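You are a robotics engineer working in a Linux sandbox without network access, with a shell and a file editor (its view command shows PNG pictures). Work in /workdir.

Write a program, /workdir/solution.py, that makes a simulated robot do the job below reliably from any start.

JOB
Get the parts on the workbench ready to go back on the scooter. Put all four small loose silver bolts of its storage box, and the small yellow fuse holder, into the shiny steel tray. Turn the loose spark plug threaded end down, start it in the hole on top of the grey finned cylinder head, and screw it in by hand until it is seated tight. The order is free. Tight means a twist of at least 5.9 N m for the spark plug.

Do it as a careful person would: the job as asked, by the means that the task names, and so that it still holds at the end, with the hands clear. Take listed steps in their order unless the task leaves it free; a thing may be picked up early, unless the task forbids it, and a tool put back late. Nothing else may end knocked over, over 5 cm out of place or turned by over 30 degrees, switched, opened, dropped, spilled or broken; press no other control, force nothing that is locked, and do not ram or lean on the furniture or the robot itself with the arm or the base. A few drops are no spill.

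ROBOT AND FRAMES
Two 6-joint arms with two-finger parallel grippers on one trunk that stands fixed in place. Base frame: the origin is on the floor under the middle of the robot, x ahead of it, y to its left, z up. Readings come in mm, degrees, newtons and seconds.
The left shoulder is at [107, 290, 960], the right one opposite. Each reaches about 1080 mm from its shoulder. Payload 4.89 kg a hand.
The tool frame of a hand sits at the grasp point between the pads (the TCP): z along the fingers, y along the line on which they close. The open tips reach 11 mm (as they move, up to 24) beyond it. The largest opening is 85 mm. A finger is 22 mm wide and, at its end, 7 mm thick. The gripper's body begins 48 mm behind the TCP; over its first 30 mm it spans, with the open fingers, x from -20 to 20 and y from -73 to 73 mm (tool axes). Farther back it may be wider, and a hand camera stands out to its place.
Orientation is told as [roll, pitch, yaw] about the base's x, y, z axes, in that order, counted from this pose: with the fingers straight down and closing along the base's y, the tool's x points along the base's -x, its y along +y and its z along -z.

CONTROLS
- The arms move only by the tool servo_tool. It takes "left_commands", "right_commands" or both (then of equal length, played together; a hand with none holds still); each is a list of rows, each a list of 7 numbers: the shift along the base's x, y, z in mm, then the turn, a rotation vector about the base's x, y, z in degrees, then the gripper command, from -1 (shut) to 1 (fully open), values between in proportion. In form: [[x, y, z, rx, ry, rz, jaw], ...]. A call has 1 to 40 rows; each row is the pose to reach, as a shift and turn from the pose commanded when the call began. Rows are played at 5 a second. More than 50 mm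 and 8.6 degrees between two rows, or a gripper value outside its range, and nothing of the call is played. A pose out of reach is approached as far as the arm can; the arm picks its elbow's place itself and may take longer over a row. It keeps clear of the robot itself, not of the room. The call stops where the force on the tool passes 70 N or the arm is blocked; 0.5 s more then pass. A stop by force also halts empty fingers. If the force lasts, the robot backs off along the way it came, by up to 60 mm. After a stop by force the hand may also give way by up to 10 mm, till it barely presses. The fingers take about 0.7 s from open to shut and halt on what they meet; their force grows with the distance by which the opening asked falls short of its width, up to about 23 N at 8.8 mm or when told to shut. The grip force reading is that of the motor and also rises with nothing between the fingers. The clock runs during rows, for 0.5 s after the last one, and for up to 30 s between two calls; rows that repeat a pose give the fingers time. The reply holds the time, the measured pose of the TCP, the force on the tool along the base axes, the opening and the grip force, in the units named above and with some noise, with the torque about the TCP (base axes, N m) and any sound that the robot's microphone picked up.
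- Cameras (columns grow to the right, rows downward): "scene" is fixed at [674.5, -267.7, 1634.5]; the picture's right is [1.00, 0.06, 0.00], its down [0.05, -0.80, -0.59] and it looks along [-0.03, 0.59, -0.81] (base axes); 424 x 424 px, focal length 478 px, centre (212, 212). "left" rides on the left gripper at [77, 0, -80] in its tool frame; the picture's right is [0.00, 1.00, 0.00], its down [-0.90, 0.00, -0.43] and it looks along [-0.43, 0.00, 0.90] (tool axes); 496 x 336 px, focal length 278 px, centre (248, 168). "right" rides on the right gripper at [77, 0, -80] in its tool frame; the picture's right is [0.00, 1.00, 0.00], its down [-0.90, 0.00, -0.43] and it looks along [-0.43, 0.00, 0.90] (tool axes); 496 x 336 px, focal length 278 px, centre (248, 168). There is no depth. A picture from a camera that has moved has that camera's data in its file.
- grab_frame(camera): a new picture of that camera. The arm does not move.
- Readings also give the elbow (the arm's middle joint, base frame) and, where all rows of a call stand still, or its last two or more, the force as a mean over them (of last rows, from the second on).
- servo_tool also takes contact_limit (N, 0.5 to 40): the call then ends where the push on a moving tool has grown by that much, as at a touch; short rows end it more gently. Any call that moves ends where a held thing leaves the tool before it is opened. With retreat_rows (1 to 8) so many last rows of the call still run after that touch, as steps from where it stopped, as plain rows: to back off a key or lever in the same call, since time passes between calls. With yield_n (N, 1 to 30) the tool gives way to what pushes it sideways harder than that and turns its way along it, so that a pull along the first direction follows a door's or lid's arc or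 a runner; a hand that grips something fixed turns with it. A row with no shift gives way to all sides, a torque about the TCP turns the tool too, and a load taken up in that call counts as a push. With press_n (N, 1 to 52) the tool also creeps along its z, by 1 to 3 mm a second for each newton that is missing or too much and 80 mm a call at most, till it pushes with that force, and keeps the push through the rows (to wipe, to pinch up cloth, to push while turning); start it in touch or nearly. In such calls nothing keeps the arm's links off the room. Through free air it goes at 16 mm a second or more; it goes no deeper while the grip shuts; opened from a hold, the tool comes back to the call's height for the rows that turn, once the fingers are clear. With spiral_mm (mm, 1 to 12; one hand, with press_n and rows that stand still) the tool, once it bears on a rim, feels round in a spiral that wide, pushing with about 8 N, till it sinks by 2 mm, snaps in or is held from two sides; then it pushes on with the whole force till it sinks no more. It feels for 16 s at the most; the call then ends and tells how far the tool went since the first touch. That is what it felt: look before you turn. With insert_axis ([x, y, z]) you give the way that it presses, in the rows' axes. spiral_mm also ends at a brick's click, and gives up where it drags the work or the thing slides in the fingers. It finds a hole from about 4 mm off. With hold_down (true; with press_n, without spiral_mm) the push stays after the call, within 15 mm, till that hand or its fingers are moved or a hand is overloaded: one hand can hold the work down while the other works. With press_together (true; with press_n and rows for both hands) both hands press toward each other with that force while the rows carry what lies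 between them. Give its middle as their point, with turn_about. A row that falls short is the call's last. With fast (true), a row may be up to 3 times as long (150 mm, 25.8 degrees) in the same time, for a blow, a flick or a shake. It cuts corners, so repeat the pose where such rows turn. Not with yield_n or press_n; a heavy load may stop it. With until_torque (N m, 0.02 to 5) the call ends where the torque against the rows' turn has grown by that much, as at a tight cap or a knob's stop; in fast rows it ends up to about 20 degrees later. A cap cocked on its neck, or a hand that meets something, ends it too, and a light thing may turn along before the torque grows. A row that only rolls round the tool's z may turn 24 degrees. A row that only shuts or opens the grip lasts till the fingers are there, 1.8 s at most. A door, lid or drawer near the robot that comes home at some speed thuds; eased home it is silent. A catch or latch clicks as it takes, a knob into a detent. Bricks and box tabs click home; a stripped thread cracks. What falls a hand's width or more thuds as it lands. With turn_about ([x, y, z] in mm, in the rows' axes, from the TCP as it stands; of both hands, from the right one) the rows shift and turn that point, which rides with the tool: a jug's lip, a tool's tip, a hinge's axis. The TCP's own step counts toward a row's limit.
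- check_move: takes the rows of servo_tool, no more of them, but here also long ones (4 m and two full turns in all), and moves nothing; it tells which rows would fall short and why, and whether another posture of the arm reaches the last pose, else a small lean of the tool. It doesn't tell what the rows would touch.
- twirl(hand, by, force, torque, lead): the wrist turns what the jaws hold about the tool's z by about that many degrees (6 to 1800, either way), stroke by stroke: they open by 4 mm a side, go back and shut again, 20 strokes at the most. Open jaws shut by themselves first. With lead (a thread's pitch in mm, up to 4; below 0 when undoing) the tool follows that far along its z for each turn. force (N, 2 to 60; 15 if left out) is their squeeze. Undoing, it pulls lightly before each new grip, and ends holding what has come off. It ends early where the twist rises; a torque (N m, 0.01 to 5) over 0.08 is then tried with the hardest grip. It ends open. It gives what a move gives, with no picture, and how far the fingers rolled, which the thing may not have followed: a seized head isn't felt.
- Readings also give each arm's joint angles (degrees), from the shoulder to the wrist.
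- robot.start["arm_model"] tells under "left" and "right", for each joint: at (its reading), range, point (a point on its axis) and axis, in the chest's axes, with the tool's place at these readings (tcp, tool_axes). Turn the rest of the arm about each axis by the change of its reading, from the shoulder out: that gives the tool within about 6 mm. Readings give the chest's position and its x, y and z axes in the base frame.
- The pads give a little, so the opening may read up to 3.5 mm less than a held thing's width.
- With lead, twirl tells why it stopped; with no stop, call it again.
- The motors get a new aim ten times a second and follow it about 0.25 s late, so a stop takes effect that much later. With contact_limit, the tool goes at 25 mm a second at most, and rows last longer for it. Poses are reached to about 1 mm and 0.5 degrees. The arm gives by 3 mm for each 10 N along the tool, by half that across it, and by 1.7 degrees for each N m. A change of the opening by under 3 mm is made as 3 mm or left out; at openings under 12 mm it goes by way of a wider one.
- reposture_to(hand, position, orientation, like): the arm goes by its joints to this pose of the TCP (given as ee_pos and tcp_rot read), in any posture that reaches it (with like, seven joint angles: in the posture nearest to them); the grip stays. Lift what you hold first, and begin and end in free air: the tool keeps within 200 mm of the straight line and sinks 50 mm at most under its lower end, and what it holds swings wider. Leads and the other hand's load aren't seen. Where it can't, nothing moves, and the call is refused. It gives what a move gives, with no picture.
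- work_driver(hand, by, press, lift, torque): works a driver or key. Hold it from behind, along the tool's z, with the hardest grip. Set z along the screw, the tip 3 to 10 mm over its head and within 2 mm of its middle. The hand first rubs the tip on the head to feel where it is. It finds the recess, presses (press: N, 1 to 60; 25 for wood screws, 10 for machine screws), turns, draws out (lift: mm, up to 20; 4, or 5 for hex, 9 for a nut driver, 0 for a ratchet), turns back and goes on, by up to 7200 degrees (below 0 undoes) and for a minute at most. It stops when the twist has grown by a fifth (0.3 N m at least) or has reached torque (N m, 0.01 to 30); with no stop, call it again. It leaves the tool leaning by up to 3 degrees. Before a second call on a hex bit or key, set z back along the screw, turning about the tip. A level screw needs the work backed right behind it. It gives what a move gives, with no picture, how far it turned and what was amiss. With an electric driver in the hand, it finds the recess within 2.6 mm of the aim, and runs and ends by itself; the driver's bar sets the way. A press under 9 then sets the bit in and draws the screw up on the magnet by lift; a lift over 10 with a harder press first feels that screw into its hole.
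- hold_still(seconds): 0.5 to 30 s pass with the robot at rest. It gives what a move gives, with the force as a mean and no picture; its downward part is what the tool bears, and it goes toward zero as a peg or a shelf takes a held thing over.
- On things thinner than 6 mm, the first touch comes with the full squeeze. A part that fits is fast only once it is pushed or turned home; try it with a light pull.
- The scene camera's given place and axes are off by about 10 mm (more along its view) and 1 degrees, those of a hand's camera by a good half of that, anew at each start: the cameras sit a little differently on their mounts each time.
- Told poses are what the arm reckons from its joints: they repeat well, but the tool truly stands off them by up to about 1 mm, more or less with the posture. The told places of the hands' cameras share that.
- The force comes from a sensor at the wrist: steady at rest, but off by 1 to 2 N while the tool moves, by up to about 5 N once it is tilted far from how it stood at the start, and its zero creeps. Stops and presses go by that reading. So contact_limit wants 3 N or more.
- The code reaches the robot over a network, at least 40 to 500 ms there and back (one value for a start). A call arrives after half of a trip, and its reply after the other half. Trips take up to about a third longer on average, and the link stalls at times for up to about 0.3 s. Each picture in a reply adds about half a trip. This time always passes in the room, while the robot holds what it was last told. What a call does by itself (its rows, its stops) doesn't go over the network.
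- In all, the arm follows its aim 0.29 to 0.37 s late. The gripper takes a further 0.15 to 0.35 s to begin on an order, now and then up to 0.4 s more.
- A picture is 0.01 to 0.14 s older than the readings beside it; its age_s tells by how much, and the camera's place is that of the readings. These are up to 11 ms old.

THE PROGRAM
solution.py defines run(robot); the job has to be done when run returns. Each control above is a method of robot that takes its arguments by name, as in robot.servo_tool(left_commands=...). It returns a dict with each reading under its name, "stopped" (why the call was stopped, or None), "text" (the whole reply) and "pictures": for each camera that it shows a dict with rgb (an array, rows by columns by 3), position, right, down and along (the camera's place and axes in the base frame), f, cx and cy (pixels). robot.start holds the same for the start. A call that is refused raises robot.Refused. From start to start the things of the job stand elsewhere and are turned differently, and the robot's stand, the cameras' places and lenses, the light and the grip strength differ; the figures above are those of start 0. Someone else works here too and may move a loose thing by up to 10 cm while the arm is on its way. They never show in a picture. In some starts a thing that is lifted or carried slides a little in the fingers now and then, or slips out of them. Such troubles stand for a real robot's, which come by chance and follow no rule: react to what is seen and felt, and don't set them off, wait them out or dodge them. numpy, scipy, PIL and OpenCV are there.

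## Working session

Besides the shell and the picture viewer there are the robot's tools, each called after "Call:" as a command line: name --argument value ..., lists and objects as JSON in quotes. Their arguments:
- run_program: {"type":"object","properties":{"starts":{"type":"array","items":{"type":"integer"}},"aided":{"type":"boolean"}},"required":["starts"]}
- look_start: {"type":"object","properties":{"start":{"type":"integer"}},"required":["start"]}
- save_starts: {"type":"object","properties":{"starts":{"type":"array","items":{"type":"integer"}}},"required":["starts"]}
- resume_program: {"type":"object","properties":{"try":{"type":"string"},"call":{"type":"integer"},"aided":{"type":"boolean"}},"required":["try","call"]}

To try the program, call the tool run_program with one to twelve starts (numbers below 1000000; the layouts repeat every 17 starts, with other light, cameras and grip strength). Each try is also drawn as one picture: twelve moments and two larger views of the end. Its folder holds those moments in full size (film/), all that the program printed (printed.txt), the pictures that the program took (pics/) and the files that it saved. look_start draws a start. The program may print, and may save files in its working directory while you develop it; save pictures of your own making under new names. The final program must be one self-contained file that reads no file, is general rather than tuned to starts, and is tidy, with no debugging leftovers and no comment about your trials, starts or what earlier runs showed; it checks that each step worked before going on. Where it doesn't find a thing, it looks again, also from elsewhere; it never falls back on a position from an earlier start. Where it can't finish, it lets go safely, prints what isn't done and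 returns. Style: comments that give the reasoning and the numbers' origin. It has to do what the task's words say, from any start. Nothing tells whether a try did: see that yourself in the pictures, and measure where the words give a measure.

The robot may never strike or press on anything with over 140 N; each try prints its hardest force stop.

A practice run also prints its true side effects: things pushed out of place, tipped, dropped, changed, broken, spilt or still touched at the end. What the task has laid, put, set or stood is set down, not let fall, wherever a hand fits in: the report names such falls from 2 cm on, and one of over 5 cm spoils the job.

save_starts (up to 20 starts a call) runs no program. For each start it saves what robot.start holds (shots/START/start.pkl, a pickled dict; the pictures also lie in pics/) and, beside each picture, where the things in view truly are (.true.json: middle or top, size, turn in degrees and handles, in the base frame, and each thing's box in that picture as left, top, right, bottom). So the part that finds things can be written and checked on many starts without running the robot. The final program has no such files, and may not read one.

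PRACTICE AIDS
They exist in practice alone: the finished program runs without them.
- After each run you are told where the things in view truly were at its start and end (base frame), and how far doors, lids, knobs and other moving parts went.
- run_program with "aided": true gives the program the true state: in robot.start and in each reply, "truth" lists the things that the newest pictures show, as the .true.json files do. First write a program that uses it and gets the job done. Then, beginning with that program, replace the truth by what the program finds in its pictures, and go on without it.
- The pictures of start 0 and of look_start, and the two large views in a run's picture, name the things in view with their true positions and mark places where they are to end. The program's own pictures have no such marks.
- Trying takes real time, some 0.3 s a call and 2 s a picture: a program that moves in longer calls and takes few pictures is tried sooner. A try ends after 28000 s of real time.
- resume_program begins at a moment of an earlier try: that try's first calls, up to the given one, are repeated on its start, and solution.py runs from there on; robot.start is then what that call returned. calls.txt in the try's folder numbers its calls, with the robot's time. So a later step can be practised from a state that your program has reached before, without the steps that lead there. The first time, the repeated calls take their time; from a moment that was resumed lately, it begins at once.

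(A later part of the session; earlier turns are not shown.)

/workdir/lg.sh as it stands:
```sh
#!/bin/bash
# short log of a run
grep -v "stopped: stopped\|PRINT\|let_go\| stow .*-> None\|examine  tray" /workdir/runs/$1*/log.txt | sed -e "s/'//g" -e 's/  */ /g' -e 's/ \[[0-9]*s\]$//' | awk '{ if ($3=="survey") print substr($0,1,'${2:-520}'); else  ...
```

Call:
run_program --starts '[71,72,73,74,75,76,77,78,79,80,81,82]' --aided true

```text
start 71: the program ran to its end; ended at 963 s after 484 calls; force stops 0; side effects: none; picture: runs/048_start71/film.png
truly, at the start (base frame, mm): box bolt middle [500.0, -257.0, 807.0], turned -93.0 degrees; parts tray middle [600.0, -170.0, 812.0], turned -90.0 degrees; box bolt middle [470.0, -177.0, 807.0], turned -96.0 degrees; box bolt middle [702.0, -153.0, 811.0], turned -160.0 degrees; box bolt middle [532.0, 227.0, 811.0], turned -22.0 degrees; fuse holder middle [454.0, -57.0, 806.0], turned -23.0 degrees; cylinder head middle [800.0, -80.0, 849.0], turned -90.0 degrees; drive case cover middle [700.0, 169.0, 813.0], turned -90.0 degrees; spark plug middle [566.0, -20.0, 808.0], turned -90.0 degrees; 8 mm T-wrench middle [715.0, -352.0, 806.0], turned 0.0 degrees; scooter battery middle [820.0, -300.0, 850.0], turned -15.0 degrees; plug spanner middle [890.0, 207.0, 811.0], turned 0.0 degrees
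truly, at the end (base frame, mm): box bolt middle [616.0, -129.0, 811.0], turned -2.0 degrees; parts tray middle [600.0, -170.0, 812.0], turned -90.0 degrees; box bolt middle [620.0, -212.0, 811.0], turned -91.0 degrees; box bolt middle [579.0, -213.0, 815.0], turned -162.0 degrees; box bolt middle [616.0, -172.0, 815.0], turned -80.0 degrees; fuse holder middle [583.0, -152.0, 810.0], turned -90.0 degrees; cylinder head middle [800.0, -80.0, 849.0], turned -90.0 degrees
truly, parts that move: left bench drawer slides from 0 (shut) to 340 (open) mm: 0 at the start, 0 to 0 on the way, 0 at the end
The plug is tight with 7.5 N m.
The job is done.

start 72: the program ran to its end; ended at 876 s after 477 calls; force stops 0; side effects: none; picture: runs/048_start72/film.png
truly, at the start (base frame, mm): box bolt middle [450.0, -207.0, 807.0], turned -93.0 degrees; parts tray middle [577.0, -92.0, 812.0], turned -177.0 degrees; box bolt middle [420.0, -127.0, 807.0], turned -96.0 degrees; box bolt middle [512.0, 128.0, 811.0], turned 52.0 degrees; box bolt middle [555.0, 221.0, 811.0], turned 156.0 degrees; fuse holder middle [365.0, -166.0, 806.0], turned -82.0 degrees; cylinder head middle [750.0, -30.0, 849.0], turned -90.0 degrees; scooter battery middle [770.0, -250.0, 850.0], turned -15.0 degrees; 8 mm T-wrench middle [665.0, -302.0, 806.0], turned 0.0 degrees; drive case cover middle [650.0, 219.0, 813.0], turned -90.0 degrees; spark plug middle [516.0, 30.0, 808.0], turned -90.0 degrees; air box lid middle [980.0, -320.0, 871.0], turned -90.0 degrees
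truly, at the end (base frame, mm): box bolt middle [536.0, -109.0, 810.0], turned -122.0 degrees; parts tray middle [577.0, -92.0, 812.0], turned -177.0 degrees; box bolt middle [535.0, -75.0, 811.0], turned -175.0 degrees; box bolt middle [618.0, -109.0, 815.0], turned 94.0 degrees; box bolt middle [577.0, -107.0, 815.0], turned 74.0 degrees; fuse holder middle [594.0, -72.0, 810.0], turned -177.0 degrees; cylinder head middle [750.0, -30.0, 849.0], turned -90.0 degrees
truly, parts that move: left bench drawer slides from 0 (shut) to 340 (open) mm: 0 at the start, 0 to 0 on the way, 0 at the end
The plug is tight with 7.5 N m.
The job is done.

start 73: the program ran to its end; ended at 863 s after 521 calls; force stops 0; side effects: none; picture: runs/048_start73/film.png
truly, at the start (base frame, mm): box bolt middle [400.0, -57.0, 807.0], turned -93.0 degrees; parts tray middle [411.0, -168.0, 812.0], turned 25.0 degrees; box bolt middle [370.0, 23.0, 807.0], turned -96.0 degrees; box bolt middle [308.0, 92.0, 811.0], turned 159.0 degrees; box bolt middle [409.0, 20.0, 811.0], turned -148.0 degrees; fuse holder middle [370.0, 161.0, 806.0], turned -171.0 degrees; cylinder head middle [700.0, 120.0, 849.0], turned -90.0 degrees; spark plug middle [466.0, 180.0, 808.0], turned -90.0 degrees; drive case cover middle [600.0, 369.0, 813.0], turned -90.0 degrees; 8 mm T-wrench middle [615.0, -152.0, 806.0], turned 0.0 degrees; scooter battery middle [720.0, -100.0, 850.0], turned -15.0 degrees
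truly, at the end (base frame, mm): box bolt middle [363.0, -169.0, 811.0], turned 25.0 degrees; parts tray middle [411.0, -168.0, 812.0], turned 25.0 degrees; box bolt middle [418.0, -186.0, 810.0], turned -130.0 degrees; box bolt middle [458.0, -169.0, 815.0], turned -149.0 degrees; box bolt middle [377.0, -204.0, 815.0], turned -158.0 degrees; fuse holder middle [421.0, -143.0, 810.0], turned -156.0 degrees; cylinder head middle [700.0, 120.0, 849.0], turned -90.0 degrees; drive case cover middle [600.0, 369.0, 813.0], turned -90.0 degrees
truly, parts that move: left bench drawer slides from 0 (shut) to 340 (open) mm: 0 at the start, 0 to 0 on the way, 0 at the end
The plug is tight with 7.4 N m.
With the bolt: the fingers closed to 0 mm at [370.  22. 826.]
The job is done.

start 74: the program ran to its end; ended at 1394 s after 718 calls; force stops 0; side effects: none; picture: runs/048_start74/film.png
truly, at the start (base frame, mm): box bolt middle [350.0, -7.0, 807.0], turned -93.0 degrees; parts tray middle [472.0, 115.0, 812.0], turned -9.0 degrees; box bolt middle [320.0, 73.0, 807.0], turned -96.0 degrees; box bolt middle [301.0, 116.0, 811.0], turned 21.0 degrees; box bolt middle [230.0, 236.0, 811.0], turned 61.0 degrees; fuse holder middle [254.0, 153.0, 806.0], turned -66.0 degrees; cylinder head middle [650.0, 170.0, 849.0], turned -90.0 degrees; scooter battery middle [670.0, -50.0, 850.0], turned -15.0 degrees; drive case cover middle [550.0, 419.0, 813.0], turned -90.0 degrees; 8 mm T-wrench middle [565.0, -102.0, 806.0], turned 0.0 degrees; spark plug middle [416.0, 230.0, 808.0], turned -90.0 degrees; plug spanner middle [740.0, 457.0, 811.0], turned 0.0 degrees; air box lid middle [880.0, -120.0, 871.0], turned -90.0 degrees; air filter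 box middle [880.0, -100.0, 825.0], turned -90.0 degrees; measuring jug middle [890.0, 150.0, 872.0], turned -90.0 degrees
truly, at the end (base frame, mm): box bolt middle [510.0, 90.0, 812.0], turned 132.0 degrees; parts tray middle [472.0, 115.0, 812.0], turned -9.0 degrees; box bolt middle [514.0, 129.0, 811.0], turned -99.0 degrees; box bolt middle [432.0, 136.0, 815.0], turned 155.0 degrees; box bolt middle [472.0, 134.0, 810.0], turned -16.0 degrees; fuse holder middle [449.0, 100.0, 810.0], turned -9.0 degrees; cylinder head middle [650.0, 170.0, 849.0], turned -90.0 degrees; drive case cover middle [550.0, 419.0, 813.0], turned -90.0 degrees
truly, parts that move: left bench drawer slides from 0 (shut) to 340 (open) mm: 0 at the start, 0 to 0 on the way, 0 at the end
Trouble: it slipped out of the left hand at [274.  33. 858.]
Trouble: it slipped out of the left hand at [425. -27. 839.]
The plug is tight with 7.6 N m.
The job is done.

start 75: the program ran to its end; ended at 841 s after 508 calls; force stops 0; side effects: none; picture: runs/048_start75/film.png
truly, at the start (base frame, mm): box bolt middle [400.0, -157.0, 807.0], turned -93.0 degrees; parts tray middle [500.0, -70.0, 812.0], turned -90.0 degrees; box bolt middle [370.0, -77.0, 807.0], turned -96.0 degrees; box bolt middle [454.0, -184.0, 811.0], turned -119.0 degrees; box bolt middle [478.0, 31.0, 811.0], turned 112.0 degrees; fuse holder middle [330.0, 172.0, 806.0], turned 99.0 degrees; cylinder head middle [700.0, 20.0, 849.0], turned -90.0 degrees; drive case cover middle [600.0, 269.0, 813.0], turned -90.0 degrees; plug spanner middle [790.0, 307.0, 811.0], turned 0.0 degrees; lid middle [960.0, 360.0, 1015.0], turned -80.0 degrees; motor oil bottle middle [960.0, 360.0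, 911.0], turned -80.0 degrees; funnel middle [940.0, 200.0, 862.0], turned -90.0 degrees; 8 mm T-wrench middle [615.0, -252.0, 806.0], turned 0.0 degrees; scooter battery middle [720.0, -200.0, 850.0], turned -15.0 degrees; spark plug middle [466.0, 80.0, 808.0], turned -90.0 degrees; measuring jug middle [940.0, 0.0, 872.0], turned -90.0 degrees
truly, at the end (base frame, mm): box bolt middle [516.0, -72.0, 811.0], turned 89.0 degrees; parts tray middle [500.0, -70.0, 812.0], turned -90.0 degrees; box bolt middle [520.0, -32.0, 811.0], turned 90.0 degrees; box bolt middle [517.0, -114.0, 815.0], turned -69.0 degrees; box bolt middle [480.0, -112.0, 815.0], turned 21.0 degrees; fuse holder middle [483.0, -51.0, 810.0], turned 89.0 degrees; cylinder head middle [700.0, 20.0, 849.0], turned -90.0 degrees
truly, parts that move: left bench drawer slides from 0 (shut) to 340 (open) mm: 0 at the start, 0 to 0 on the way, 0 at the end
The plug is tight with 7.3 N m.
With the fuse: the fingers closed to 0 mm at [333. 149. 826.]
The job is done.

start 76: the program ran to its end; ended at 968 s after 484 calls; force stops 0; side effects: none; picture: runs/048_start76/film.png
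truly, at the start (base frame, mm): box bolt middle [400.0, -257.0, 807.0], turned -93.0 degrees; parts tray middle [500.0, -170.0, 812.0], turned -90.0 degrees; box bolt middle [370.0, -177.0, 807.0], turned -96.0 degrees; box bolt middle [505.0, 53.0, 811.0], turned 142.0 degrees; box bolt middle [318.0, 133.0, 811.0], turned 99.0 degrees; fuse holder middle [286.0, -21.0, 806.0], turned -90.0 degrees; cylinder head middle [700.0, -80.0, 849.0], turned -90.0 degrees; scooter battery middle [720.0, -300.0, 850.0], turned -15.0 degrees; 8 mm T-wrench middle [615.0, -352.0, 806.0], turned 0.0 degrees; drive case cover middle [600.0, 169.0, 813.0], turned -90.0 degrees; spark plug middle [466.0, -20.0, 808.0], turned -90.0 degrees; air box lid middle [930.0, -370.0, 871.0], turned -90.0 degrees; air filter box middle [930.0, -350.0, 825.0], turned -90.0 degrees; plug spanner middle [790.0, 207.0, 811.0], turned 0.0 degrees; new air filter middle [910.0, -600.0, 810.0], turned -82.0 degrees
truly, at the end (base frame, mm): box bolt middle [519.0, -213.0, 811.0], turned 92.0 degrees; parts tray middle [500.0, -170.0, 812.0], turned -90.0 degrees; box bolt middle [483.0, -211.0, 811.0], turned -90.0 degrees; box bolt middle [514.0, -128.0, 815.0], turned 108.0 degrees; box bolt middle [514.0, -170.0, 815.0], turned 33.0 degrees; fuse holder middle [483.0, -149.0, 810.0], turned 91.0 degrees; cylinder head middle [700.0, -80.0, 849.0], turned -90.0 degrees; 8 mm T-wrench middle [615.0, -352.0, 806.0], turned 0.0 degrees
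truly, parts that move: left bench drawer slides from 0 (shut) to 340 (open) mm: 0 at the start, 0 to 0 on the way, 0 at the end
The plug is tight with 7.7 N m.
The job is done.

start 77: the program ran to its end; ended at 817 s after 502 calls; force stops 0; side effects: none; picture: runs/048_start77/film.png
truly, at the start (base frame, mm): box bolt middle [350.0, -7.0, 807.0], turned -93.0 degrees; parts tray middle [450.0, 80.0, 812.0], turned -90.0 degrees; box bolt middle [320.0, 73.0, 807.0], turned -96.0 degrees; box bolt middle [313.0, 286.0, 811.0], turned -168.0 degrees; box bolt middle [307.0, 248.0, 811.0], turned 31.0 degrees; fuse holder middle [339.0, 390.0, 806.0], turned -80.0 degrees; cylinder head middle [650.0, 170.0, 849.0], turned -90.0 degrees; scooter battery middle [670.0, -50.0, 850.0], turned -15.0 degrees; drive case cover middle [550.0, 419.0, 813.0], turned -90.0 degrees; 8 mm T-wrench middle [565.0, -102.0, 806.0], turned 0.0 degrees; spark plug middle [416.0, 230.0, 808.0], turned -90.0 degrees; air box lid middle [880.0, -120.0, 871.0], turned -90.0 degrees; plug spanner middle [740.0, 457.0, 811.0], turned 0.0 degrees; measuring jug middle [890.0, 150.0, 872.0], turned -90.0 degrees; air filter box middle [880.0, -100.0, 825.0], turned -90.0 degrees
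truly, at the end (base frame, mm): box bolt middle [431.0, 40.0, 811.0], turned 1.0 degrees; parts tray middle [450.0, 80.0, 812.0], turned -90.0 degrees; box bolt middle [471.0, 37.0, 811.0], turned 92.0 degrees; box bolt middle [464.0, 80.0, 815.0], turned -139.0 degrees; box bolt middle [468.0, 126.0, 815.0], turned 9.0 degrees; fuse holder middle [432.0, 98.0, 810.0], turned -90.0 degrees; cylinder head middle [650.0, 170.0, 849.0], turned -90.0 degrees; drive case cover middle [550.0, 419.0, 813.0], turned -90.0 degrees
truly, parts that move: left bench drawer slides from 0 (shut) to 340 (open) mm: 0 at the start, 0 to 0 on the way, 0 at the end
The plug is tight with 7.3 N m.
The job is done.

start 78: the program ran to its end; ended at 809 s after 457 calls; force stops 0; side effects: plug spanner on the floor; bin was pushed out of place; plug spanner was pushed out of place; picture: runs/048_start78/film.png
truly, at the start (base frame, mm): box bolt middle [500.0, -257.0, 807.0], turned -93.0 degrees; parts tray middle [600.0, -115.0, 812.0], turned 167.0 degrees; box bolt middle [470.0, -177.0, 807.0], turned -96.0 degrees; box bolt middle [486.0, 14.0, 811.0], turned 101.0 degrees; box bolt middle [485.0, 210.0, 811.0], turned 83.0 degrees; fuse holder middle [559.0, 51.0, 806.0], turned -59.0 degrees; cylinder head middle [800.0, -80.0, 849.0], turned -90.0 degrees; drive case cover middle [700.0, 169.0, 813.0], turned -90.0 degrees; scooter battery middle [820.0, -300.0, 850.0], turned -15.0 degrees; 8 mm T-wrench middle [715.0, -352.0, 806.0], turned 0.0 degrees; spark plug middle [566.0, -20.0, 808.0], turned -90.0 degrees; plug spanner middle [890.0, 207.0, 811.0], turned 0.0 degrees
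truly, at the end (base frame, mm): box bolt middle [560.0, -85.0, 811.0], turned -11.0 degrees; parts tray middle [600.0, -115.0, 812.0], turned 167.0 degrees; box bolt middle [635.0, -140.0, 811.0], turned -14.0 degrees; box bolt middle [642.0, -109.0, 815.0], turned 129.0 degrees; box bolt middle [603.0, -93.0, 815.0], turned 2.0 degrees; fuse holder middle [573.0, -129.0, 810.0], turned -13.0 degrees; cylinder head middle [800.0, -80.0, 849.0], turned -90.0 degrees
truly, parts that move: left bench drawer slides from 0 (shut) to 340 (open) mm: 0 at the start, 0 to 0 on the way, 0 at the end
Trouble: it slipped out of the left hand at [ 894.  199. 1076.]
Not done: the plug is not tight

start 79: the program ran to its end; ended at 1083 s after 611 calls; force stops 0; side effects: none; picture: runs/048_start79/film.png
truly, at the start (base frame, mm): box bolt middle [350.0, -307.0, 807.0], turned -93.0 degrees; parts tray middle [450.0, -220.0, 812.0], turned -90.0 degrees; box bolt middle [320.0, -227.0, 807.0], turned -96.0 degrees; box bolt middle [303.0, 35.0, 811.0], turned -102.0 degrees; box bolt middle [373.0, -144.0, 811.0], turned -133.0 degrees; fuse holder middle [365.0, 16.0, 806.0], turned -2.0 degrees; cylinder head middle [650.0, -130.0, 849.0], turned -90.0 degrees; scooter battery middle [670.0, -350.0, 850.0], turned -15.0 degrees; 8 mm T-wrench middle [565.0, -402.0, 806.0], turned 0.0 degrees; drive case cover middle [550.0, 119.0, 813.0], turned -90.0 degrees; spark plug middle [416.0, -70.0, 808.0], turned -90.0 degrees; air box lid middle [880.0, -420.0, 871.0], turned -90.0 degrees; air filter box middle [880.0, -400.0, 825.0], turned -90.0 degrees
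truly, at the end (base frame, mm): box bolt middle [470.0, -178.0, 811.0], turned -180.0 degrees; parts tray middle [450.0, -220.0, 812.0], turned -90.0 degrees; box bolt middle [469.0, -262.0, 811.0], turned 180.0 degrees; box bolt middle [465.0, -221.0, 815.0], turned -164.0 degrees; box bolt middle [429.0, -264.0, 815.0], turned -129.0 degrees; fuse holder middle [432.0, -203.0, 810.0], turned -89.0 degrees; cylinder head middle [650.0, -130.0, 849.0], turned -90.0 degrees; 8 mm T-wrench middle [565.0, -402.0, 806.0], turned 0.0 degrees
truly, parts that move: left bench drawer slides from 0 (shut) to 340 (open) mm: 0 at the start, 0 to 0 on the way, 0 at the end
Trouble: it slipped out of the right hand at [392. -71. 990.]
The plug is tight with 7.3 N m.
The job is done.

start 80: the program ran to its end; ended at 824 s after 484 calls; force stops 0; side effects: none; picture: runs/048_start80/film.png
truly, at the start (base frame, mm): box bolt middle [747.0, -111.0, 807.0], turned -48.0 degrees; parts tray middle [757.0, 21.0, 812.0], turned -45.0 degrees; box bolt middle [669.0, -75.0, 807.0], turned -51.0 degrees; box bolt middle [639.0, -132.0, 811.0], turned 145.0 degrees; box bolt middle [514.0, -2.0, 811.0], turned -23.0 degrees; fuse holder middle [466.0, 64.0, 806.0], turned 9.0 degrees; cylinder head middle [834.0, 226.0, 849.0], turned -45.0 degrees; drive case cover middle [588.0, 332.0, 813.0], turned -45.0 degrees; spark plug middle [626.0, 103.0, 808.0], turned -45.0 degrees; plug spanner middle [695.0, 493.0, 811.0], turned 45.0 degrees
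truly, at the end (base frame, mm): box bolt middle [773.0, -19.0, 811.0], turned -133.0 degrees; parts tray middle [757.0, 21.0, 812.0], turned -45.0 degrees; box bolt middle [801.0, 6.0, 811.0], turned 136.0 degrees; box bolt middle [744.0, 66.0, 815.0], turned 52.0 degrees; box bolt middle [766.0, 30.0, 815.0], turned 68.0 degrees; fuse holder middle [730.0, 22.0, 810.0], turned -45.0 degrees; cylinder head middle [834.0, 226.0, 849.0], turned -45.0 degrees; drive case cover middle [588.0, 332.0, 813.0], turned -45.0 degrees
truly, parts that move: left bench drawer slides from 0 (shut) to 340 (open) mm: 0 at the start, 0 to 0 on the way, 0 at the end
The plug is tight with 7.6 N m.
The job is done.

start 81: the program ran to its end; ended at 887 s after 481 calls; force stops 0; side effects: none; picture: runs/048_start81/film.png
truly, at the start (base frame, mm): box bolt middle [550.0, -307.0, 807.0], turned -93.0 degrees; parts tray middle [650.0, -220.0, 812.0], turned -90.0 degrees; box bolt middle [520.0, -227.0, 807.0], turned -96.0 degrees; box bolt middle [652.0, -5.0, 811.0], turned -148.0 degrees; box bolt middle [523.0, 142.0, 811.0], turned 111.0 degrees; fuse holder middle [451.0, -286.0, 806.0], turned -2.0 degrees; cylinder head middle [850.0, -130.0, 849.0], turned -90.0 degrees; spark plug middle [616.0, -70.0, 808.0], turned -90.0 degrees; drive case cover middle [750.0, 119.0, 813.0], turned -90.0 degrees; 8 mm T-wrench middle [765.0, -402.0, 806.0], turned 0.0 degrees
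truly, at the end (base frame, mm): box bolt middle [666.0, -261.0, 811.0], turned 0.0 degrees; parts tray middle [650.0, -220.0, 812.0], turned -90.0 degrees; box bolt middle [633.0, -262.0, 811.0], turned 180.0 degrees; box bolt middle [666.0, -179.0, 815.0], turned 176.0 degrees; box bolt middle [665.0, -222.0, 815.0], turned 43.0 degrees; fuse holder middle [632.0, -203.0, 810.0], turned -91.0 degrees; cylinder head middle [850.0, -130.0, 849.0], turned -90.0 degrees
truly, parts that move: left bench drawer slides from 0 (shut) to 340 (open) mm: 0 at the start, 0 to 0 on the way, 0 at the end; right bench drawer slides from 0 (shut) to 340 (open) mm: 0 at the start, 0 to 0 on the way, 0 at the end
The plug is tight with 7.3 N m.
The job is done.

start 82: the program ran to its end; ended at 855 s after 502 calls; force stops 0; side effects: none; picture: runs/048_start82/film.png
truly, at the start (base frame, mm): box bolt middle [450.0, -7.0, 807.0], turned -93.0 degrees; parts tray middle [550.0, 80.0, 812.0], turned -90.0 degrees; box bolt middle [420.0, 73.0, 807.0], turned -96.0 degrees; box bolt middle [508.0, -30.0, 811.0], turned 130.0 degrees; box bolt middle [441.0, 273.0, 811.0], turned 37.0 degrees; fuse holder middle [360.0, 204.0, 806.0], turned -1.0 degrees; cylinder head middle [750.0, 170.0, 849.0], turned -90.0 degrees; 8 mm T-wrench middle [665.0, -102.0, 806.0], turned 0.0 degrees; spark plug middle [516.0, 230.0, 808.0], turned -90.0 degrees; drive case cover middle [650.0, 419.0, 813.0], turned -90.0 degrees; scooter battery middle [770.0, -50.0, 850.0], turned -15.0 degrees
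truly, at the end (base frame, mm): box bolt middle [571.0, 36.0, 811.0], turned 92.0 degrees; parts tray middle [550.0, 80.0, 812.0], turned -90.0 degrees; box bolt middle [529.0, 39.0, 811.0], turned -91.0 degrees; box bolt middle [570.0, 79.0, 810.0], turned -69.0 degrees; box bolt middle [564.0, 122.0, 815.0], turned 56.0 degrees; fuse holder middle [532.0, 100.0, 810.0], turned -91.0 degrees; cylinder head middle [750.0, 170.0, 849.0], turned -90.0 degrees
truly, parts that move: left bench drawer slides from 0 (shut) to 340 (open) mm: 0 at the start, 0 to 0 on the way, 0 at the end
The plug is tight with 7.2 N m.
With the bolt: the fingers closed to 0 mm at [511. -33. 825.]
The job is done.
```

```bash
cd /workdir && ./lg.sh 048_start78 330 | head -40; ./lg.sh 048_start74 330 | head -50; cat show.py
```

```text
 95.1 #71 survey 800.2286291030056 [(head, F(1.06 [799.5 -80.5 898.2] 0)), (tray, F(1.05 [ 599. -115.5 825.2] 167)), (spanner, F(1.22 [891. 206.5 811.2] 89)), (fuse, F(0.91 [551. 64.5 810.2] 302)), (plug, F(1.04 [566.5 -20.5 809.2] 1)), (bolt, F(0.89 [ 470.2 -177.4 809.2] 89)), (bolt, F(0.80 [486.1 211. 809.2] None)), (bolt, F(0
 146.6 #84 sight_hole (,,) [799.5 -80.5 898.2] -> ([799.8 -80.1 896.8],0.2)
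 152.1 #88 examine plug F(1.04 [566.5 -20.5 809.2] 1) -> F(1.21 [567. -21. 809.2] 1)
 164.1 #96 pick Opt(2.9 right 28 [575. -20.9 826.3] yaw 1 lean [0. 0.]) (9,21) -> None
 176.4 #105 set_down [458. -90. 826.3] -> True
 176.4 #105 lay_plug_out F(1.21 [567. -21. 809.2] 1) [799.8 -80.1 898.2] -> F(1.00 [450. -90. 809.2] 0)
 182.0 #111 examine plug F(1.00 [450. -90. 809.2] 0) -> F(1.13 [449. -91. 809.2] 1)
 198.8 #118 pick Opt(8.2 right 30 [423.9 -91.4 825.4] yaw -179 lean [45. 0.8]) (8,13) -> None
 210.4 #124 stand_up Hold([70.6 -0. 70.8] [28.9 -0. 53.6]) ([787.5 -92.4 981.5],) -> None
 228.2 #134 start_thread [799.8 -80.1 898.2] Hold([70.6 -0. 70.8] [28.9 -0. 53.6]) -> True
 248.6 #145 plug_top [799.8 -80.1 898.2] -> 961.9
 396.3 #210 plug_top [799.7 -80.1 898.2] -> 952.0
 520.6 #273 find_corners -> 87.7
 533.0 #279 plug_top [799.4 -80.2 898.2] -> 944.2
 533.0 #279 run_down [799.8 -80.1 898.2] -> ([799.4 -80.2 898.2],87.7)
 548.0 #289 examine spanner F(1.22 [891. 206.5 811.2] 89) -> F(1.17 [890. 207.5 811.2] 90)
 564.2 #299 pick Opt(0.0 left 24 [883.7 181.5 831.8] yaw -88 lean [14.5 28.1]) (9,15) -> None
 572.3 #303 stand_up Hold([91.8 -0. 39.7] [83.8 -0. 59.9]) ([ 778.1 -85. 1068.9],) !! Lost it slipped out of the left hand at [ 894. 199. 1076.]
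 572.3 #303 fit_socket Hold([91.8 -0. 39.7] [83.8 -0. 59.9]) [799.4 -80.2 898.2] 87.7 !! Lost it slipped out of the left hand at [ 894. 199. 1076.]
 573.1 #304 heard: thud
 576.8 #305 heard: thud, thud, thud
 592.8 #314 examine fuse F(0.91 [551. 64.5 810.2] 302) -> F(1.06 [552. 62.5 810.2] 300)
 604.7 #322 pick Opt(0.4 right 38 [549. 67.7 826.3] yaw 120 lean [0. 0.]) (4,25) -> None
 617.7 #332 set_down [ 553.8 -124.1 830.2] 6 -> True
 643.3 #346 examine bolt F(0.89 [ 470.2 -177.4 809.2] 89) -> F(1.00 [ 469.7 -178.6 809.2] 89)
 653.4 #353 pick Opt(0.3 right 36 [ 469.7 -178.6 826.3] yaw 89 lean [0. 0.]) (4,25) -> None
 666.2 #363 set_down [ 635.2 -142.4 829.7] 6 -> True
 681.5 #373 examine bolt F(0.87 [487.4 10.6 809.2] None) -> F(1.00 [487.7 14.8 809.2] 48)
 690.5 #379 pick Opt(0.0 right 36 [487.7 14.8 826.3] yaw 48 lean [0. 0.]) (4,25) -> None
 703.6 #389 set_down [ 642.5 -107.1 829.8] 6 -> True
 719.8 #399 examine bolt F(0.87 [ 500.1 -257.4 809.2] 87) -> F(1.00 [ 500. -258.9 809.2] 88)
 731.3 #407 pick Opt(0.3 right 36 [ 500. -258.9 826.3] yaw 88 lean [0. 0.]) (4,25) -> None
 744.3 #417 set_down [560.8 -88.1 829.7] 6 -> True
 766.9 #431 examine bolt F(0.80 [486.1 211. 809.2] None) -> F(1.00 [488.2 207.2 809.2] None)
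 778.3 #439 pick Opt(0.0 left 36 [488.2 207.2 826.3] yaw -26 lean [0. 0.]) (4,25) -> None
 792.4 #449 set_down [601.7 -97.2 830.1] 6 -> True
 799.5 #454 tidy_up -> ()
 809.2 #457 END
 110.5 #71 survey 799.9361847838424 [(head, F(1.05 [651. 170.5 897.9] 0)), (tray, F(0.96 [473.5 115.5 824.9] 170)), (spanner, F(1.17 [741.5 458.5 810.9] 90)), (fuse, F(1.01 [249. 168.5 809.9] 296)), (plug, F(1.14 [226. 219.5 808.9] 252)), (bolt, F(0.89 [438.4 228.9 808.9] -179)), (bolt, F(0.89 [321.5 72.3 808.9] 89)), (bolt, F(0
 169.9 #88 sight_hole (,,) [651. 170.5 897.9] -> ([650.9 170.2 898.9],0.2)
 190.7 #100 examine plug F(1.14 [226. 219.5 808.9] 252) -> F(0.86 [226.5 227. 808.9] 236)
 212.8 #110 pick Opt(5.4 left 36 [228.8 230.4 828.3] yaw -124 lean [-16.8 -24.9]) (9,21) -> None
 216.3 #112 set_down [301. -86.1 828.3] !! Lost it slipped out of the left hand at [274. 33. 858.]
 216.3 #112 lay_plug_out F(0.86 [226.5 227. 808.9] 236) [650.9 170.2 897.9] !! Lost it slipped out of the left hand at [274. 33. 858.]
 323.2 #181 survey 799.9361847838424 [(head, F(1.05 [651. 170.5 897.9] 0)), (tray, F(1.00 [473. 115.5 824.9] 170)), (spanner, F(1.17 [741. 458.5 810.9] 90)), (fuse, F(1.03 [249. 167.5 809.9] 295)), (plug, F(1.09 [418. 230. 808.9] 1)), (bolt, F(0.88 [290. 145.6 808.9] 161)), (bolt, F(0.88 [300.9 114.6 808.9] None)), (bolt, F(0.89
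 375.6 #194 sight_hole (,,) [651. 170.5 897.9] -> ([651.2 170.2 898.9],0.2)
 383.1 #198 examine plug F(1.09 [418. 230. 808.9] 1) -> F(1.14 [419.5 230. 808.9] 1)
 404.5 #210 pick Opt(0.1 left 36 [427.5 230.1 826. ] yaw 1 lean [0. 0.]) (9,21) -> None
 420.4 #220 set_down [457.9 -31.3 826. ] -> True
 420.4 #220 lay_plug_out F(1.14 [419.5 230. 808.9] 1) [651.2 170.2 897.9] -> F(1.00 [450. -30. 808.9] -9)
 427.2 #226 examine plug F(1.00 [450. -30. 808.9] -9) -> F(1.20 [450. -30.5 808.9] 352)
 445.0 #234 pick Opt(6.4 left 30 [425.1 -27. 825.1] yaw 172 lean [44.6 -6.3]) (8,13) -> None
 448.7 #237 stand_up Hold([70.8 -0.1 70.6] [28.6 -0. 53. ]) ([633.8 171. 980.6],) !! Lost it slipped out of the left hand at [425. -27. 839.]
 448.7 #237 start_thread [651.2 170.2 897.9] Hold([70.8 -0.1 70.6] [28.6 -0. 53. ]) !! Lost it slipped out of the left hand at [425. -27. 839.]
 557.2 #306 survey 799.9361847838424 [(head, F(1.05 [651. 170.5 897.9] 0)), (tray, F(0.98 [473.5 114.5 824.9] 171)), (spanner, F(1.16 [741.5 457.5 810.9] 90)), (fuse, F(0.91 [250.5 167.5 809.9] 297)), (plug, F(1.15 [448. -32.5 808.9] 17)), (bolt, F(0.86 [289.6 145.2 808.9] 165)), (bolt, F(0.87 [303.4 114.9 808.9] None)), (bolt, 
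 613.9 #321 sight_hole (,,) [651. 170.5 897.9] -> ([651.1 170.1 899.1],0.2)
 622.1 #325 examine plug F(1.15 [448. -32.5 808.9] 17) -> F(1.24 [449. -33. 808.9] 16)
 641.4 #333 pick Opt(6.4 left 30 [424.8 -39.9 825.1] yaw -164 lean [43.3 12.4]) (8,13) -> None
 655.0 #340 stand_up Hold([71.1 0.1 70.3] [29.1 0. 53. ]) ([633.9 171. 980.9],) -> None
 675.2 #350 start_thread [651.1 170.1 897.9] Hold([71.1 0.1 70.3] [29.1 0. 53. ]) -> True
 699.5 #362 plug_top [651.1 170.1 897.9] -> 962.3
 853.0 #427 plug_top [650.6 170.1 897.9] -> 952.2
 990.3 #490 find_corners -> 102.6
1003.1 #496 plug_top [650.8 170. 897.9] -> 944.3
1003.1 #496 run_down [651.1 170.1 897.9] -> ([650.8 170. 897.9],102.6)
1015.3 #506 examine spanner F(1.16 [741.5 457.5 810.9] 90) -> F(1.06 [741.5 458.5 810.9] 90)
1038.2 #517 pick Opt(0.0 left 24 [735.2 432.5 831.5] yaw -88 lean [14.5 28.1]) (9,15) -> None
1055.3 #523 stand_up Hold([91.7 -0.2 40. ] [83.6 -0. 59.6]) ([ 632.1 160. 1068.4],) -> None
1072.0 #532 fit_socket Hold([91.7 -0.2 40. ] [83.6 -0. 59.6]) [650.8 170. 897.9] 102.6 -> 12.9
1109.2 #552 lever [650.8 170. 897.9] 12.9 -> (7.6,-2.8)
1128.2 #559 pull_spanner Hold([91.7 -0.2 40. ] [85.6 -0. 55. ]) [650.8 170. 897.9] -2.8 -> None
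1149.2 #570 set_down [722. 433.5 824.4] -> True
1149.2 #570 lay_spanner Hold([91.7 -0.2 40. ] [85.6 -0. 55. ]) F(1.16 [741.5 457.5 810.9] 90) -> None
1166.3 #580 examine fuse F(0.91 [250.5 167.5 809.9] 297) -> F(1.05 [248.5 167. 809.9] 294)
1179.9 #588 pick Opt(0.1 left 38 [246.1 172.5 826. ] yaw -66 lean [0. 0.]) (4,25) -> None
1195.1 #598 set_down [428. 104.1 829.9] 6 -> True
1216.0 #611 examine bolt F(0.88 [351. -7.9 808.9] 88) -> F(1.00 [351.1 -8.8 808.9] 89)
1226.2 #617 pick Opt(0.2 left 36 [351.1 -8.8 826. ] yaw -91 lean [0. 0.]) (4,25) -> None
1240.7 #627 set_down [510.2 90.9 830.3] 6 -> True
1257.9 #637 examine bolt F(0.87 [322.1 72.5 808.9] 90) -> F(1.00 [321.5 71.6 808.9] 92)
1268.3 #643 pick Opt(0.2 left 36 [321.5 71.6 826. ] yaw -88 lean [0. 0.]) (4,25) -> None
1283.5 #653 set_down [516.5 126.6 830.4] 6 -> True
1300.6 #664 examine bolt F(0.87 [303.4 114.9 808.9] None) -> F(1.00 [303.4 112.8 808.9] None)
1314.9 #673 pick Opt(0.0 left 36 [303.4 112.8 826. ] yaw -52 lean [0. 0.]) (4,25) -> None
1333.1 #684 set_down [433.4 140. 829.9] 6 -> True
1350.2 #694 examine bolt F(0.86 [289.6 145.2 808.9] 165) -> F(1.00 [289.5 145.3 808.9] 163)
1363.3 #702 pick Opt(0.2 left 36 [289.5 145.3 826. ] yaw -17 lean [0. 0.]) (4,25) -> None
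1379.5 #712 set_down [473.9 133.3 829.2] 6 -> True
import sys
from rp import *
from a_motion import *
rec=records(sys.argv[1]); a,b=int(sys.argv[2]),int(sys.argv[3])
foot=np.array([float(v) for v in sys.argv[4].split(',')]) if len(sys.argv)>4 else np.zeros(3)
np.set_printoptions(precision=1,suppress=True,linewidth=220)
side='left'
for k in range(max(a-30,0),min(b+1,len(rec))):
    n,arg,r=rec[k]
    for s in('left','right'):
        if s+'_commands' in arg: side=s
    if k<a: continue
    if n=='check_move': print(k,r['text'][:150]); continue
    if n=='grab_frame': print(k,'frame',[(t['name'],t['centre'],t.get('yaw'),t.get('tilt')) for t in r.get('truth') or [] if t['name'] in('plug spanner','spark plug')]); continue
    R=Rotation.from_euler('xyz',r[side+'_tcp_rot'],degrees=True).as_matrix()@TOOL_DOWN; p=np.array(r[side+'_ee_pos'])
    rows=arg.get(side+'_commands',[[0]*7]); y,l=yaw_and_lean(R)
    print(k,'%.1f'%r['clock'],side[0],len(rows),np.array(rows[-1]),{x:v for x,v in arg.items() if 'comm' not in x and x!='turn_about'},'p',p+R@foot,'y%.1f'%y,l[:2],'F',np.array(r[side+'_ft_force']),'M',np.round(r[side+'_moment'],2).tolist(),'w',r[side+'_grip_width'],'STOP' if r['stopped'] else '')
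```

View /workdir/runs/048_start78/film.png

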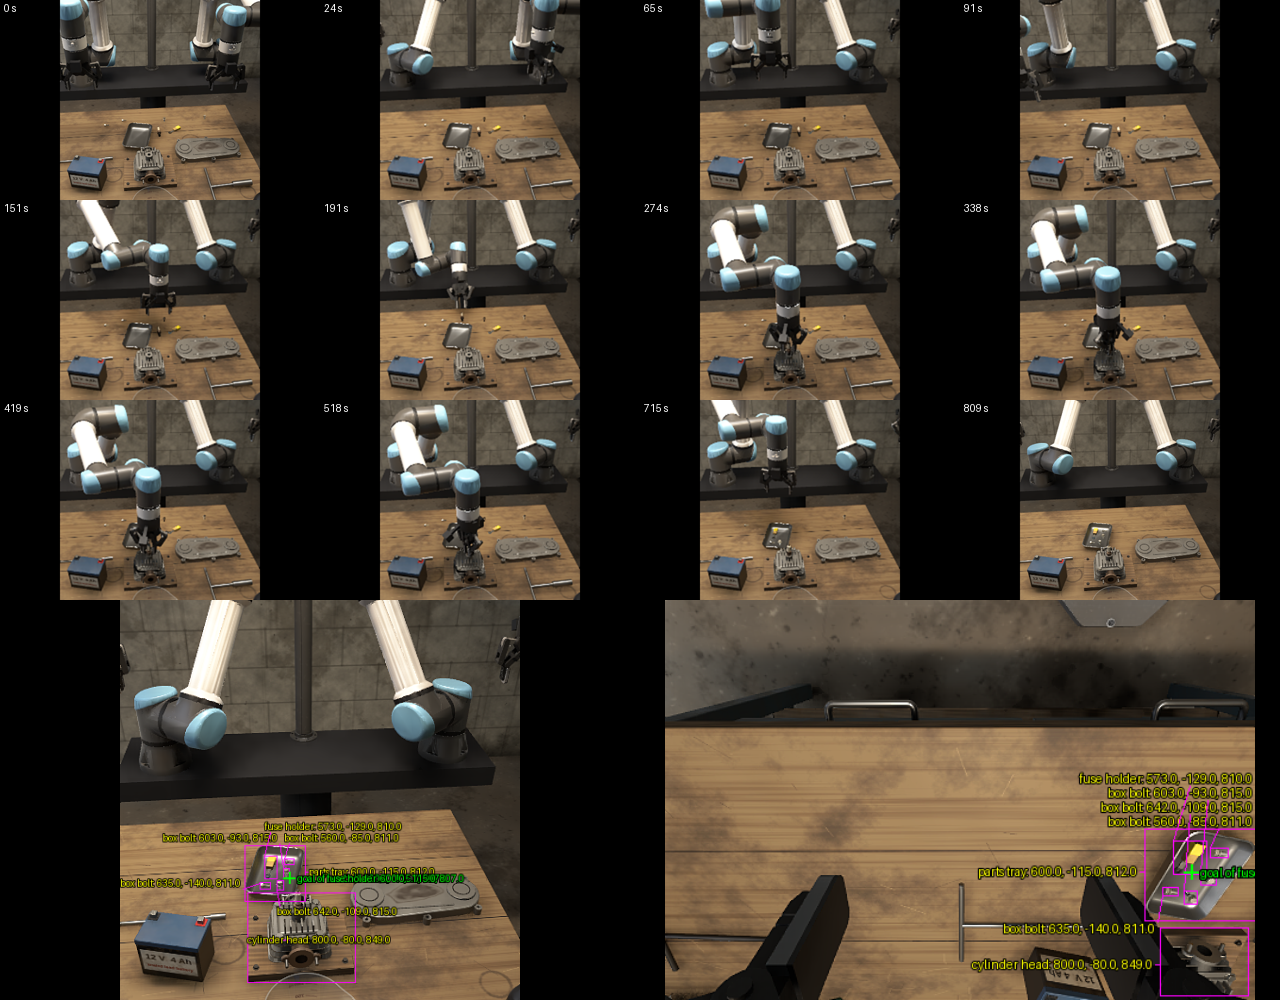

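```bash
cd /workdir && python show.py 048_start78 295 312 | cut -c1-260; cat rp.py; cat t_r.py; cat t_m.py
```

```text
295 558.8 l 1 [ 0.   0.   0.   0.   0.   0.  -0.6] {} p [884.1 181.8 831.9] y-87.8 [14.5 28.3] F [-0.9 -1.2 -0.2] M [0.1, -0.12, 0.02] w 14.7 
296 560.2 l 3 [ 0.2  0.8 -2.2 -0.3  0.   0.  -0.6] {'contact_limit': 4} p [884.3 182.7 830. ] y-87.8 [14.5 28.3] F [-1.1 -0.8 -0.3] M [0.05, -0.14, -0.02] w 14.7 
297 562.1 l 1 [ 0.  0.  0.  0.  0.  0. -1.] {} p [884.4 182.8 830.1] y-87.8 [14.5 27.8] F [-0.9 -1.2 -0.3] M [0.1, -0.19, -0.02] w 11.5 
298 563.1 l 1 [ 0.   0.   3.   0.2 -0.   0.1 -1. ] {} p [884.3 183.1 831. ] y-87.9 [14.6 28.3] F [-1.  -1.4 -3.7] M [0.14, -0.14, 0.0] w 11.5 
299 564.2 l 1 [ 9.  15.6  0.  -0.3  0.   0.1 -1. ] {} p [893.7 198.4 832.3] y-87.3 [14.1 28. ] F [-0.9 -1.1 -3.6] M [0.11, -0.11, 0.01] w 11.5 
300 every row is in reach
301 every row is in reach
302 570.3 l 21 [  0.    0.   92.5 -73.5 -70.9  65.5  -1. ] {} p [893.2 198.  925. ] y12.5 [64.7 14.8] F [-2.5 -0.4 -3.8] M [-0.12, -0.27, 0.01] w 11.5 
303 572.3 l 4 [  0.   0. 150.   0.  -0.   0.  -1.] {} p [ 893.7  198.6 1075.9] y12.5 [64.8 14.8] F [-2.5 -0.5 -1.3] M [-0.09, -0.33, 0.02] w 1.9 
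304 573.1 l 14 [-543.7  281.4   74.1   -7.7   66.2  -11.1   -1. ] {} p [ 891.7  199.5 1075.9] y12.4 [64.6 14.8] F [-2.6 -1.1 -0.5] M [-0.07, -0.26, 0.1] w 0.0 STOP
305 576.8 l 14 [-541.7  280.5   74.1   -7.7   66.   -11.    -1. ] {} p [ 349.7  479.3 1150. ] y-0.0 [ 0.3 -0.1] F [ 0.   0.1 -0.2] M [-0.01, 0.02, 0.03] w 0.0 
306 every row is in reach
307 580.3 r 10 [ 197.6  375.9 -133.7    0.1    0.1  -12.9   -0.3] {} p [ 547.7 -104.  1015.6] y-12.7 [-0.4 -0. ] F [ 0.4 -0.1  0. ] M [0.02, 0.03, 0.01] w 28.2 
308 582.2 r 1 [0. 0. 0. 0. 0. 0. 1.] {} p [ 547.8 -104.3 1015.7] y-12.7 [-0.4  0.1] F [ 0.3 -0.2 -0.1] M [0.02, 0.03, 0.02] w 85.1 
309 583.4 r 1 [0 0 0 0 0 0 0] {'seconds': 0.5} p [ 547.8 -104.3 1015.7] y-12.7 [-0.4  0.1] F [ 0.5 -0.2 -0.1] M [0.03, 0.05, 0.01] w 85.1 
310 frame [('spark plug', [800.0, -80.0, 912.0], 148.0, 0)]
311 every row is in reach
312 591.6 r 17 [   8.1  161.  -105.     0.4   -0.3  134.7    1. ] {} p [556.3  56.8 911.2] y121.9 [-0.3  0.1] F [ 0.5 -0.1  0. ] M [0.05, 0.07, 0.0] w 85.1 
"""offline access to a recorded run"""
import glob,pickle,re
from dm import *
def records(run):
    f=open(glob.glob(f'/workdir/runs/{run}/rec.pkl')[0],'rb'); out=[]
    while True:
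        try: out.append(pickle.load(f))
        except EOFError: return out
class Replay:
    class Refused(Exception): pass
    def __init__(s,run): s.rec=records(run); s.start=s.rec[0][2]; s.k=0
    def __getattr__(s,name):
        def g(**k):
            s.k+=1; n,_,rep=s.rec[s.k]; assert n==name,(s.k,n,name); return rep
        return g
def run_views(run):
    """all views of a run (with .call, .rgb), cameras calibrated from the first 18"""
    from b_views import View,Camera,calibrate,rough_level
    import os
    rec=records(run); C={'left':Camera(),'right':Camera()}; V=[]; w={}
    for k,(n,a,rep) in enumerate(rec):
        for s in C:
            if s+'_grip_width' in rep: w[s]=rep[s+'_grip_width']
        if n=='grab_frame' and a['camera'] in C:
            s=a['camera']; v=View(rep['pictures'][s],C[s],w[s]); v.call=k; v.side=s; v.rgb=rep['pictures'][s]['rgb'].astype(np.float32); v.truth=rep.get('truth'); V.append(v)
    N=20 if int(run[:3])<32 else 22
    for c in C.values(): c.learn_wood([v for v in V[:N] if v.camera is c])
    p=glob.glob(f'/workdir/runs/{run}/')[0]+'cal.pkl'
    if not os.path.exists(p):
        b,m=calibrate(V[:N],rough_level(V[:N],range(760,850,10))); pickle.dump((b,m,{s:C[s].mount for s in C}),open(p,'wb'))
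    b,m,M=pickle.load(open(p,'rb'))
    for s in C: C[s].mount[:]=M[s]
    T={}
    for n,a,rep in rec[:72]:
        for t in rep.get('truth') or []:
            L=T.setdefault(t['name'],[])
            if all(np.linalg.norm(np.subtract(t['centre'],o['centre']))>5 for o in L): L.append(t)
    return V,b,m,T
def colour(chart):
    l,w,g=np.moveaxis(chart.tones+[0,0.65,0.03],-1,0)
    rgb=np.dstack([l+w/2-g/3,l+2*g/3,l-w/2-g/3]); return (np.exp(rgb)*130*chart.seen[...,None])[::-1]
def restore(work,run):
    """gives a Workplace the room of a recorded run's first survey"""
    V,b,m,T=run_views(run)
    work.bench,work.marks=b,m
    work.cameras={a:next(v.camera for v in V if v.side==a.side) for a in work.arms}
    work.sweep=lambda:V[:20 if int(run[:3])<32 else 22]; work.park=lambda a:None
    work.survey(); del work.sweep,work.park; work.surveys=1
def sweeps(run):
    """the survey sweeps of a run: (views, truth by name), with bench and marks"""
    V,b,m,_=run_views(run)
    import re
    ends=[int(x) for x in re.findall(r'#(\d+) survey',open(glob.glob(f'/workdir/runs/{run}/log.txt')[0]).read())]
    out=[]
    for e in ends:
        S=[v for v in V if e-(64 if int(run[:3])<32 else 70)<v.call<=e and abs(v.told[0][2]-1200)<6]
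        T={}
        for v in S:
            for t in v.truth or []:
                L=T.setdefault(t['name'],[])
                if all(np.linalg.norm(np.subtract(t['centre'],o['centre']))>5 for o in L): L.append(t)
        out.append((S,T))
    return out,b,m
from mkrooms import *
import time
np.set_printoptions(precision=0,suppress=True,linewidth=220)
def show(tag,work,hold,p,R,yaw):
    t=time.time(); P=rearing(work,hold,(p,R),yaw)
    print(tag,work.arm.side,'want %.0f'%yaw,'%.1fs'%(time.time()-t),'got %.0f'%wrap(yaw_of(hold,P[-1][1])),len(P),' '.join('%.0f'%(q[2]-p[2]) for q,S in P[1:16]),'..%.0f'%(P[-1][0][2]-p[2]),flush=True)
def put(work,arm,p,R,w,load):
    arm.q=arm.chain.route(arm.q,(arm.p,arm.R),(p,R))[1]; arm.p,arm.R,arm.width=p,R,w; arm.load=(load-p)@R; work.origin=p,R
for f in sorted(glob.glob('rooms/*.pkl')):
    run=f[6:-4]; work=load(run); hole=work.known('head').point
    plug=work.known('plug'); work.room.take(plug); o=work.choose(slanted_grips(work,plug,hole),least=2)
    if o:
        axes=turn(plug.yaw*UP); put(work,o.arm,*o.poses[0],10.4,at(plug.point,work.bench)+PLUG_OUTLINE@axes.T)
        show(run+' plug %.0f'%plug.yaw,work,as_held(work,axes,at(plug.point,work.bench+8)+33*axes[:,0]),*o.poses[0],bearing(hole-o.arm.chain.base)+20)
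    work=load(run); sp=work.known('spanner'); work.fix('seated plug',hole); work.room.take(sp)
    o=work.choose(shaft_grips(work,sp,sp,work.arms)); arm=o.arm; p,R=o.poses[0]; p=p+2*R[:,2]
    axes,mid=lying(work,sp); put(work,arm,p,R,11.6,mid+SPANNER_OUTLINE@axes.T)
    hold=as_held(work,axes,mid+MOUTH*axes[:,0]); out=bearing(hole-arm.chain.base)
    points = arm.p + 3 * UP + np.vstack([hand_points(11.6), arm.load]) @ arm.R.T
    shift = max([np.zeros(3)] + [18 * heading(angle) for angle in range(0, 360, 30)], key=lambda shift: min(work.room.clearance(points + shift), 5))
    p=p+shift+3*UP*shift.any(); print(shift,work.room.clearance(points + shift))
    for yaw in out-20,out+40: show(run+' spanner %.0f'%sp.yaw,work,hold,p,R,yaw)
import sys,resource,time,tracemalloc
from rp import *
import e_work
from i_job import *
rss=lambda:resource.getrusage(resource.RUSAGE_SELF).ru_maxrss/1024
def wrap_(mod,name):
    f=getattr(mod,name)
    def g(*a,**k):
        t=time.process_time(); tracemalloc.reset_peak(); r=f(*a,**k); print(name,'%.1fs'%(time.process_time()-t),'rss %.0f'%rss(),'now/peak %.0f %.0f'%tuple(v/2**20 for v in tracemalloc.get_traced_memory()),flush=True); return r
    setattr(mod,name,g)
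for n in 'calibrate','rough_level','Room','find','find_bolts': wrap_(e_work,n)
rec=records(sys.argv[1]); start=rec[0][2]
class Fake:
    class Refused(Exception): pass
work=Workplace(type('R',(),{'start':start})())
V=[];w={}
for n,a,rep in rec[:72]:
    for s in('left','right'):
        if s+'_grip_width' in rep: w[s]=rep[s+'_grip_width']
    if n=='grab_frame': V.append(View(rep['pictures'][a['camera']],work.cameras[work.arms[a['camera']=='right']],w[a['camera']]))
del rec
print(rss()); tracemalloc.start()
work.sweep=lambda:V; work.park=lambda a:None
work.survey(); print(rss())
for k,f in work.room.things: print(k,f)
```

```bash
cd /workdir && ls runs/048_start78; cat runs/048_start78/printed.txt; for d in runs/03[4-9]* runs/04*; do grep -a "PRINT.*slipped" $d/log.txt 2>/dev/null | sed "s|^|$(basename $d) |" | cut -c1-140; done; echo; for d in runs/03[4-9]* runs/04*; do grep -a "!! Lost" $d/log.txt 2>/dev/null | awk -v d=$(basename $d) '{print d,$1,$2,$3}' ; done | awk '{k=$1" "$2" "$3; a[k]=a[k]" "$4} END{for(k in a) print k,a[k]}' | sort
```

```text
calls.txt
film
film.png
log.txt
pics
printed.txt
rec.pkl
solution.py
Trouble: it slipped out of the left hand at [ 894.  199. 1076.]
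Not done: the plug is not tight
034_start13  580.8 #312 PRINT Trouble: it slipped out of the left hand at [ 768.  181. 1102.]
035_start5 1606.9 #1040 PRINT Trouble: it slipped out of the left hand at [785. 402. 988.]
035_start7  197.8 #97 PRINT Trouble: it slipped out of the left hand at [442.  80. 925.]
036_start10  620.7 #309 PRINT Trouble: it slipped out of the left hand at [ 781.  -91. 1034.]
036_start11  688.0 #328 PRINT Trouble: it slipped out of the left hand at [ 719.  134. 1102.]
036_start16  176.1 #99 PRINT Trouble: it slipped out of the right hand at [447. 148. 858.]
036_start16  830.1 #436 PRINT Trouble: it slipped out of the left hand at [ 771.  183. 1103.]
042_start11  201.0 #101 PRINT Trouble: it slipped out of the right hand at [392. -70. 872.]
044_start11  738.7 #355 PRINT With the fuse: it slipped out of the right hand at [386. -76. 866.]
046_start52  515.6 #286 PRINT Trouble: it slipped out of the left hand at [833. 350. 870.]
046_start61  725.3 #405 PRINT With the fuse: it slipped out of the right hand at [548.  29. 867.]
046_start63  533.9 #279 PRINT Trouble: it slipped out of the left hand at [697. 488. 908.]
046_start63  713.3 #380 PRINT Trouble: it slipped out of the left hand at [ 814.  218. 1011.]
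048_start74  216.3 #112 PRINT Trouble: it slipped out of the left hand at [274.  33. 858.]
048_start74  448.7 #237 PRINT Trouble: it slipped out of the left hand at [425. -27. 839.]
048_start78  572.3 #303 PRINT Trouble: it slipped out of the left hand at [ 894.  199. 1076.]
048_start79  182.1 #101 PRINT Trouble: it slipped out of the right hand at [392. -71. 990.]

034_start13 580.8 #312  set_down lay_spanner
035_start5 1606.9 #1040  fit_socket
035_start7 197.8 #97  start_thread
036_start10 620.7 #309  fit_socket
036_start11 688.0 #328  set_down lay_spanner
036_start16 176.1 #99  set_down lay_plug_out
036_start16 830.1 #436  set_down lay_spanner
042_start11 201.0 #101  stand_up start_thread
044_start11 738.7 #355  set_down stow
046_start52 515.6 #286  stand_up fit_socket
046_start61 725.3 #405  set_down stow
046_start63 533.9 #279  stand_up fit_socket
046_start63 713.3 #380  fit_socket
048_start74 216.3 #112  set_down lay_plug_out
048_start74 448.7 #237  stand_up start_thread
048_start78 572.3 #303  stand_up fit_socket
048_start79 182.1 #101  stand_up start_thread
```

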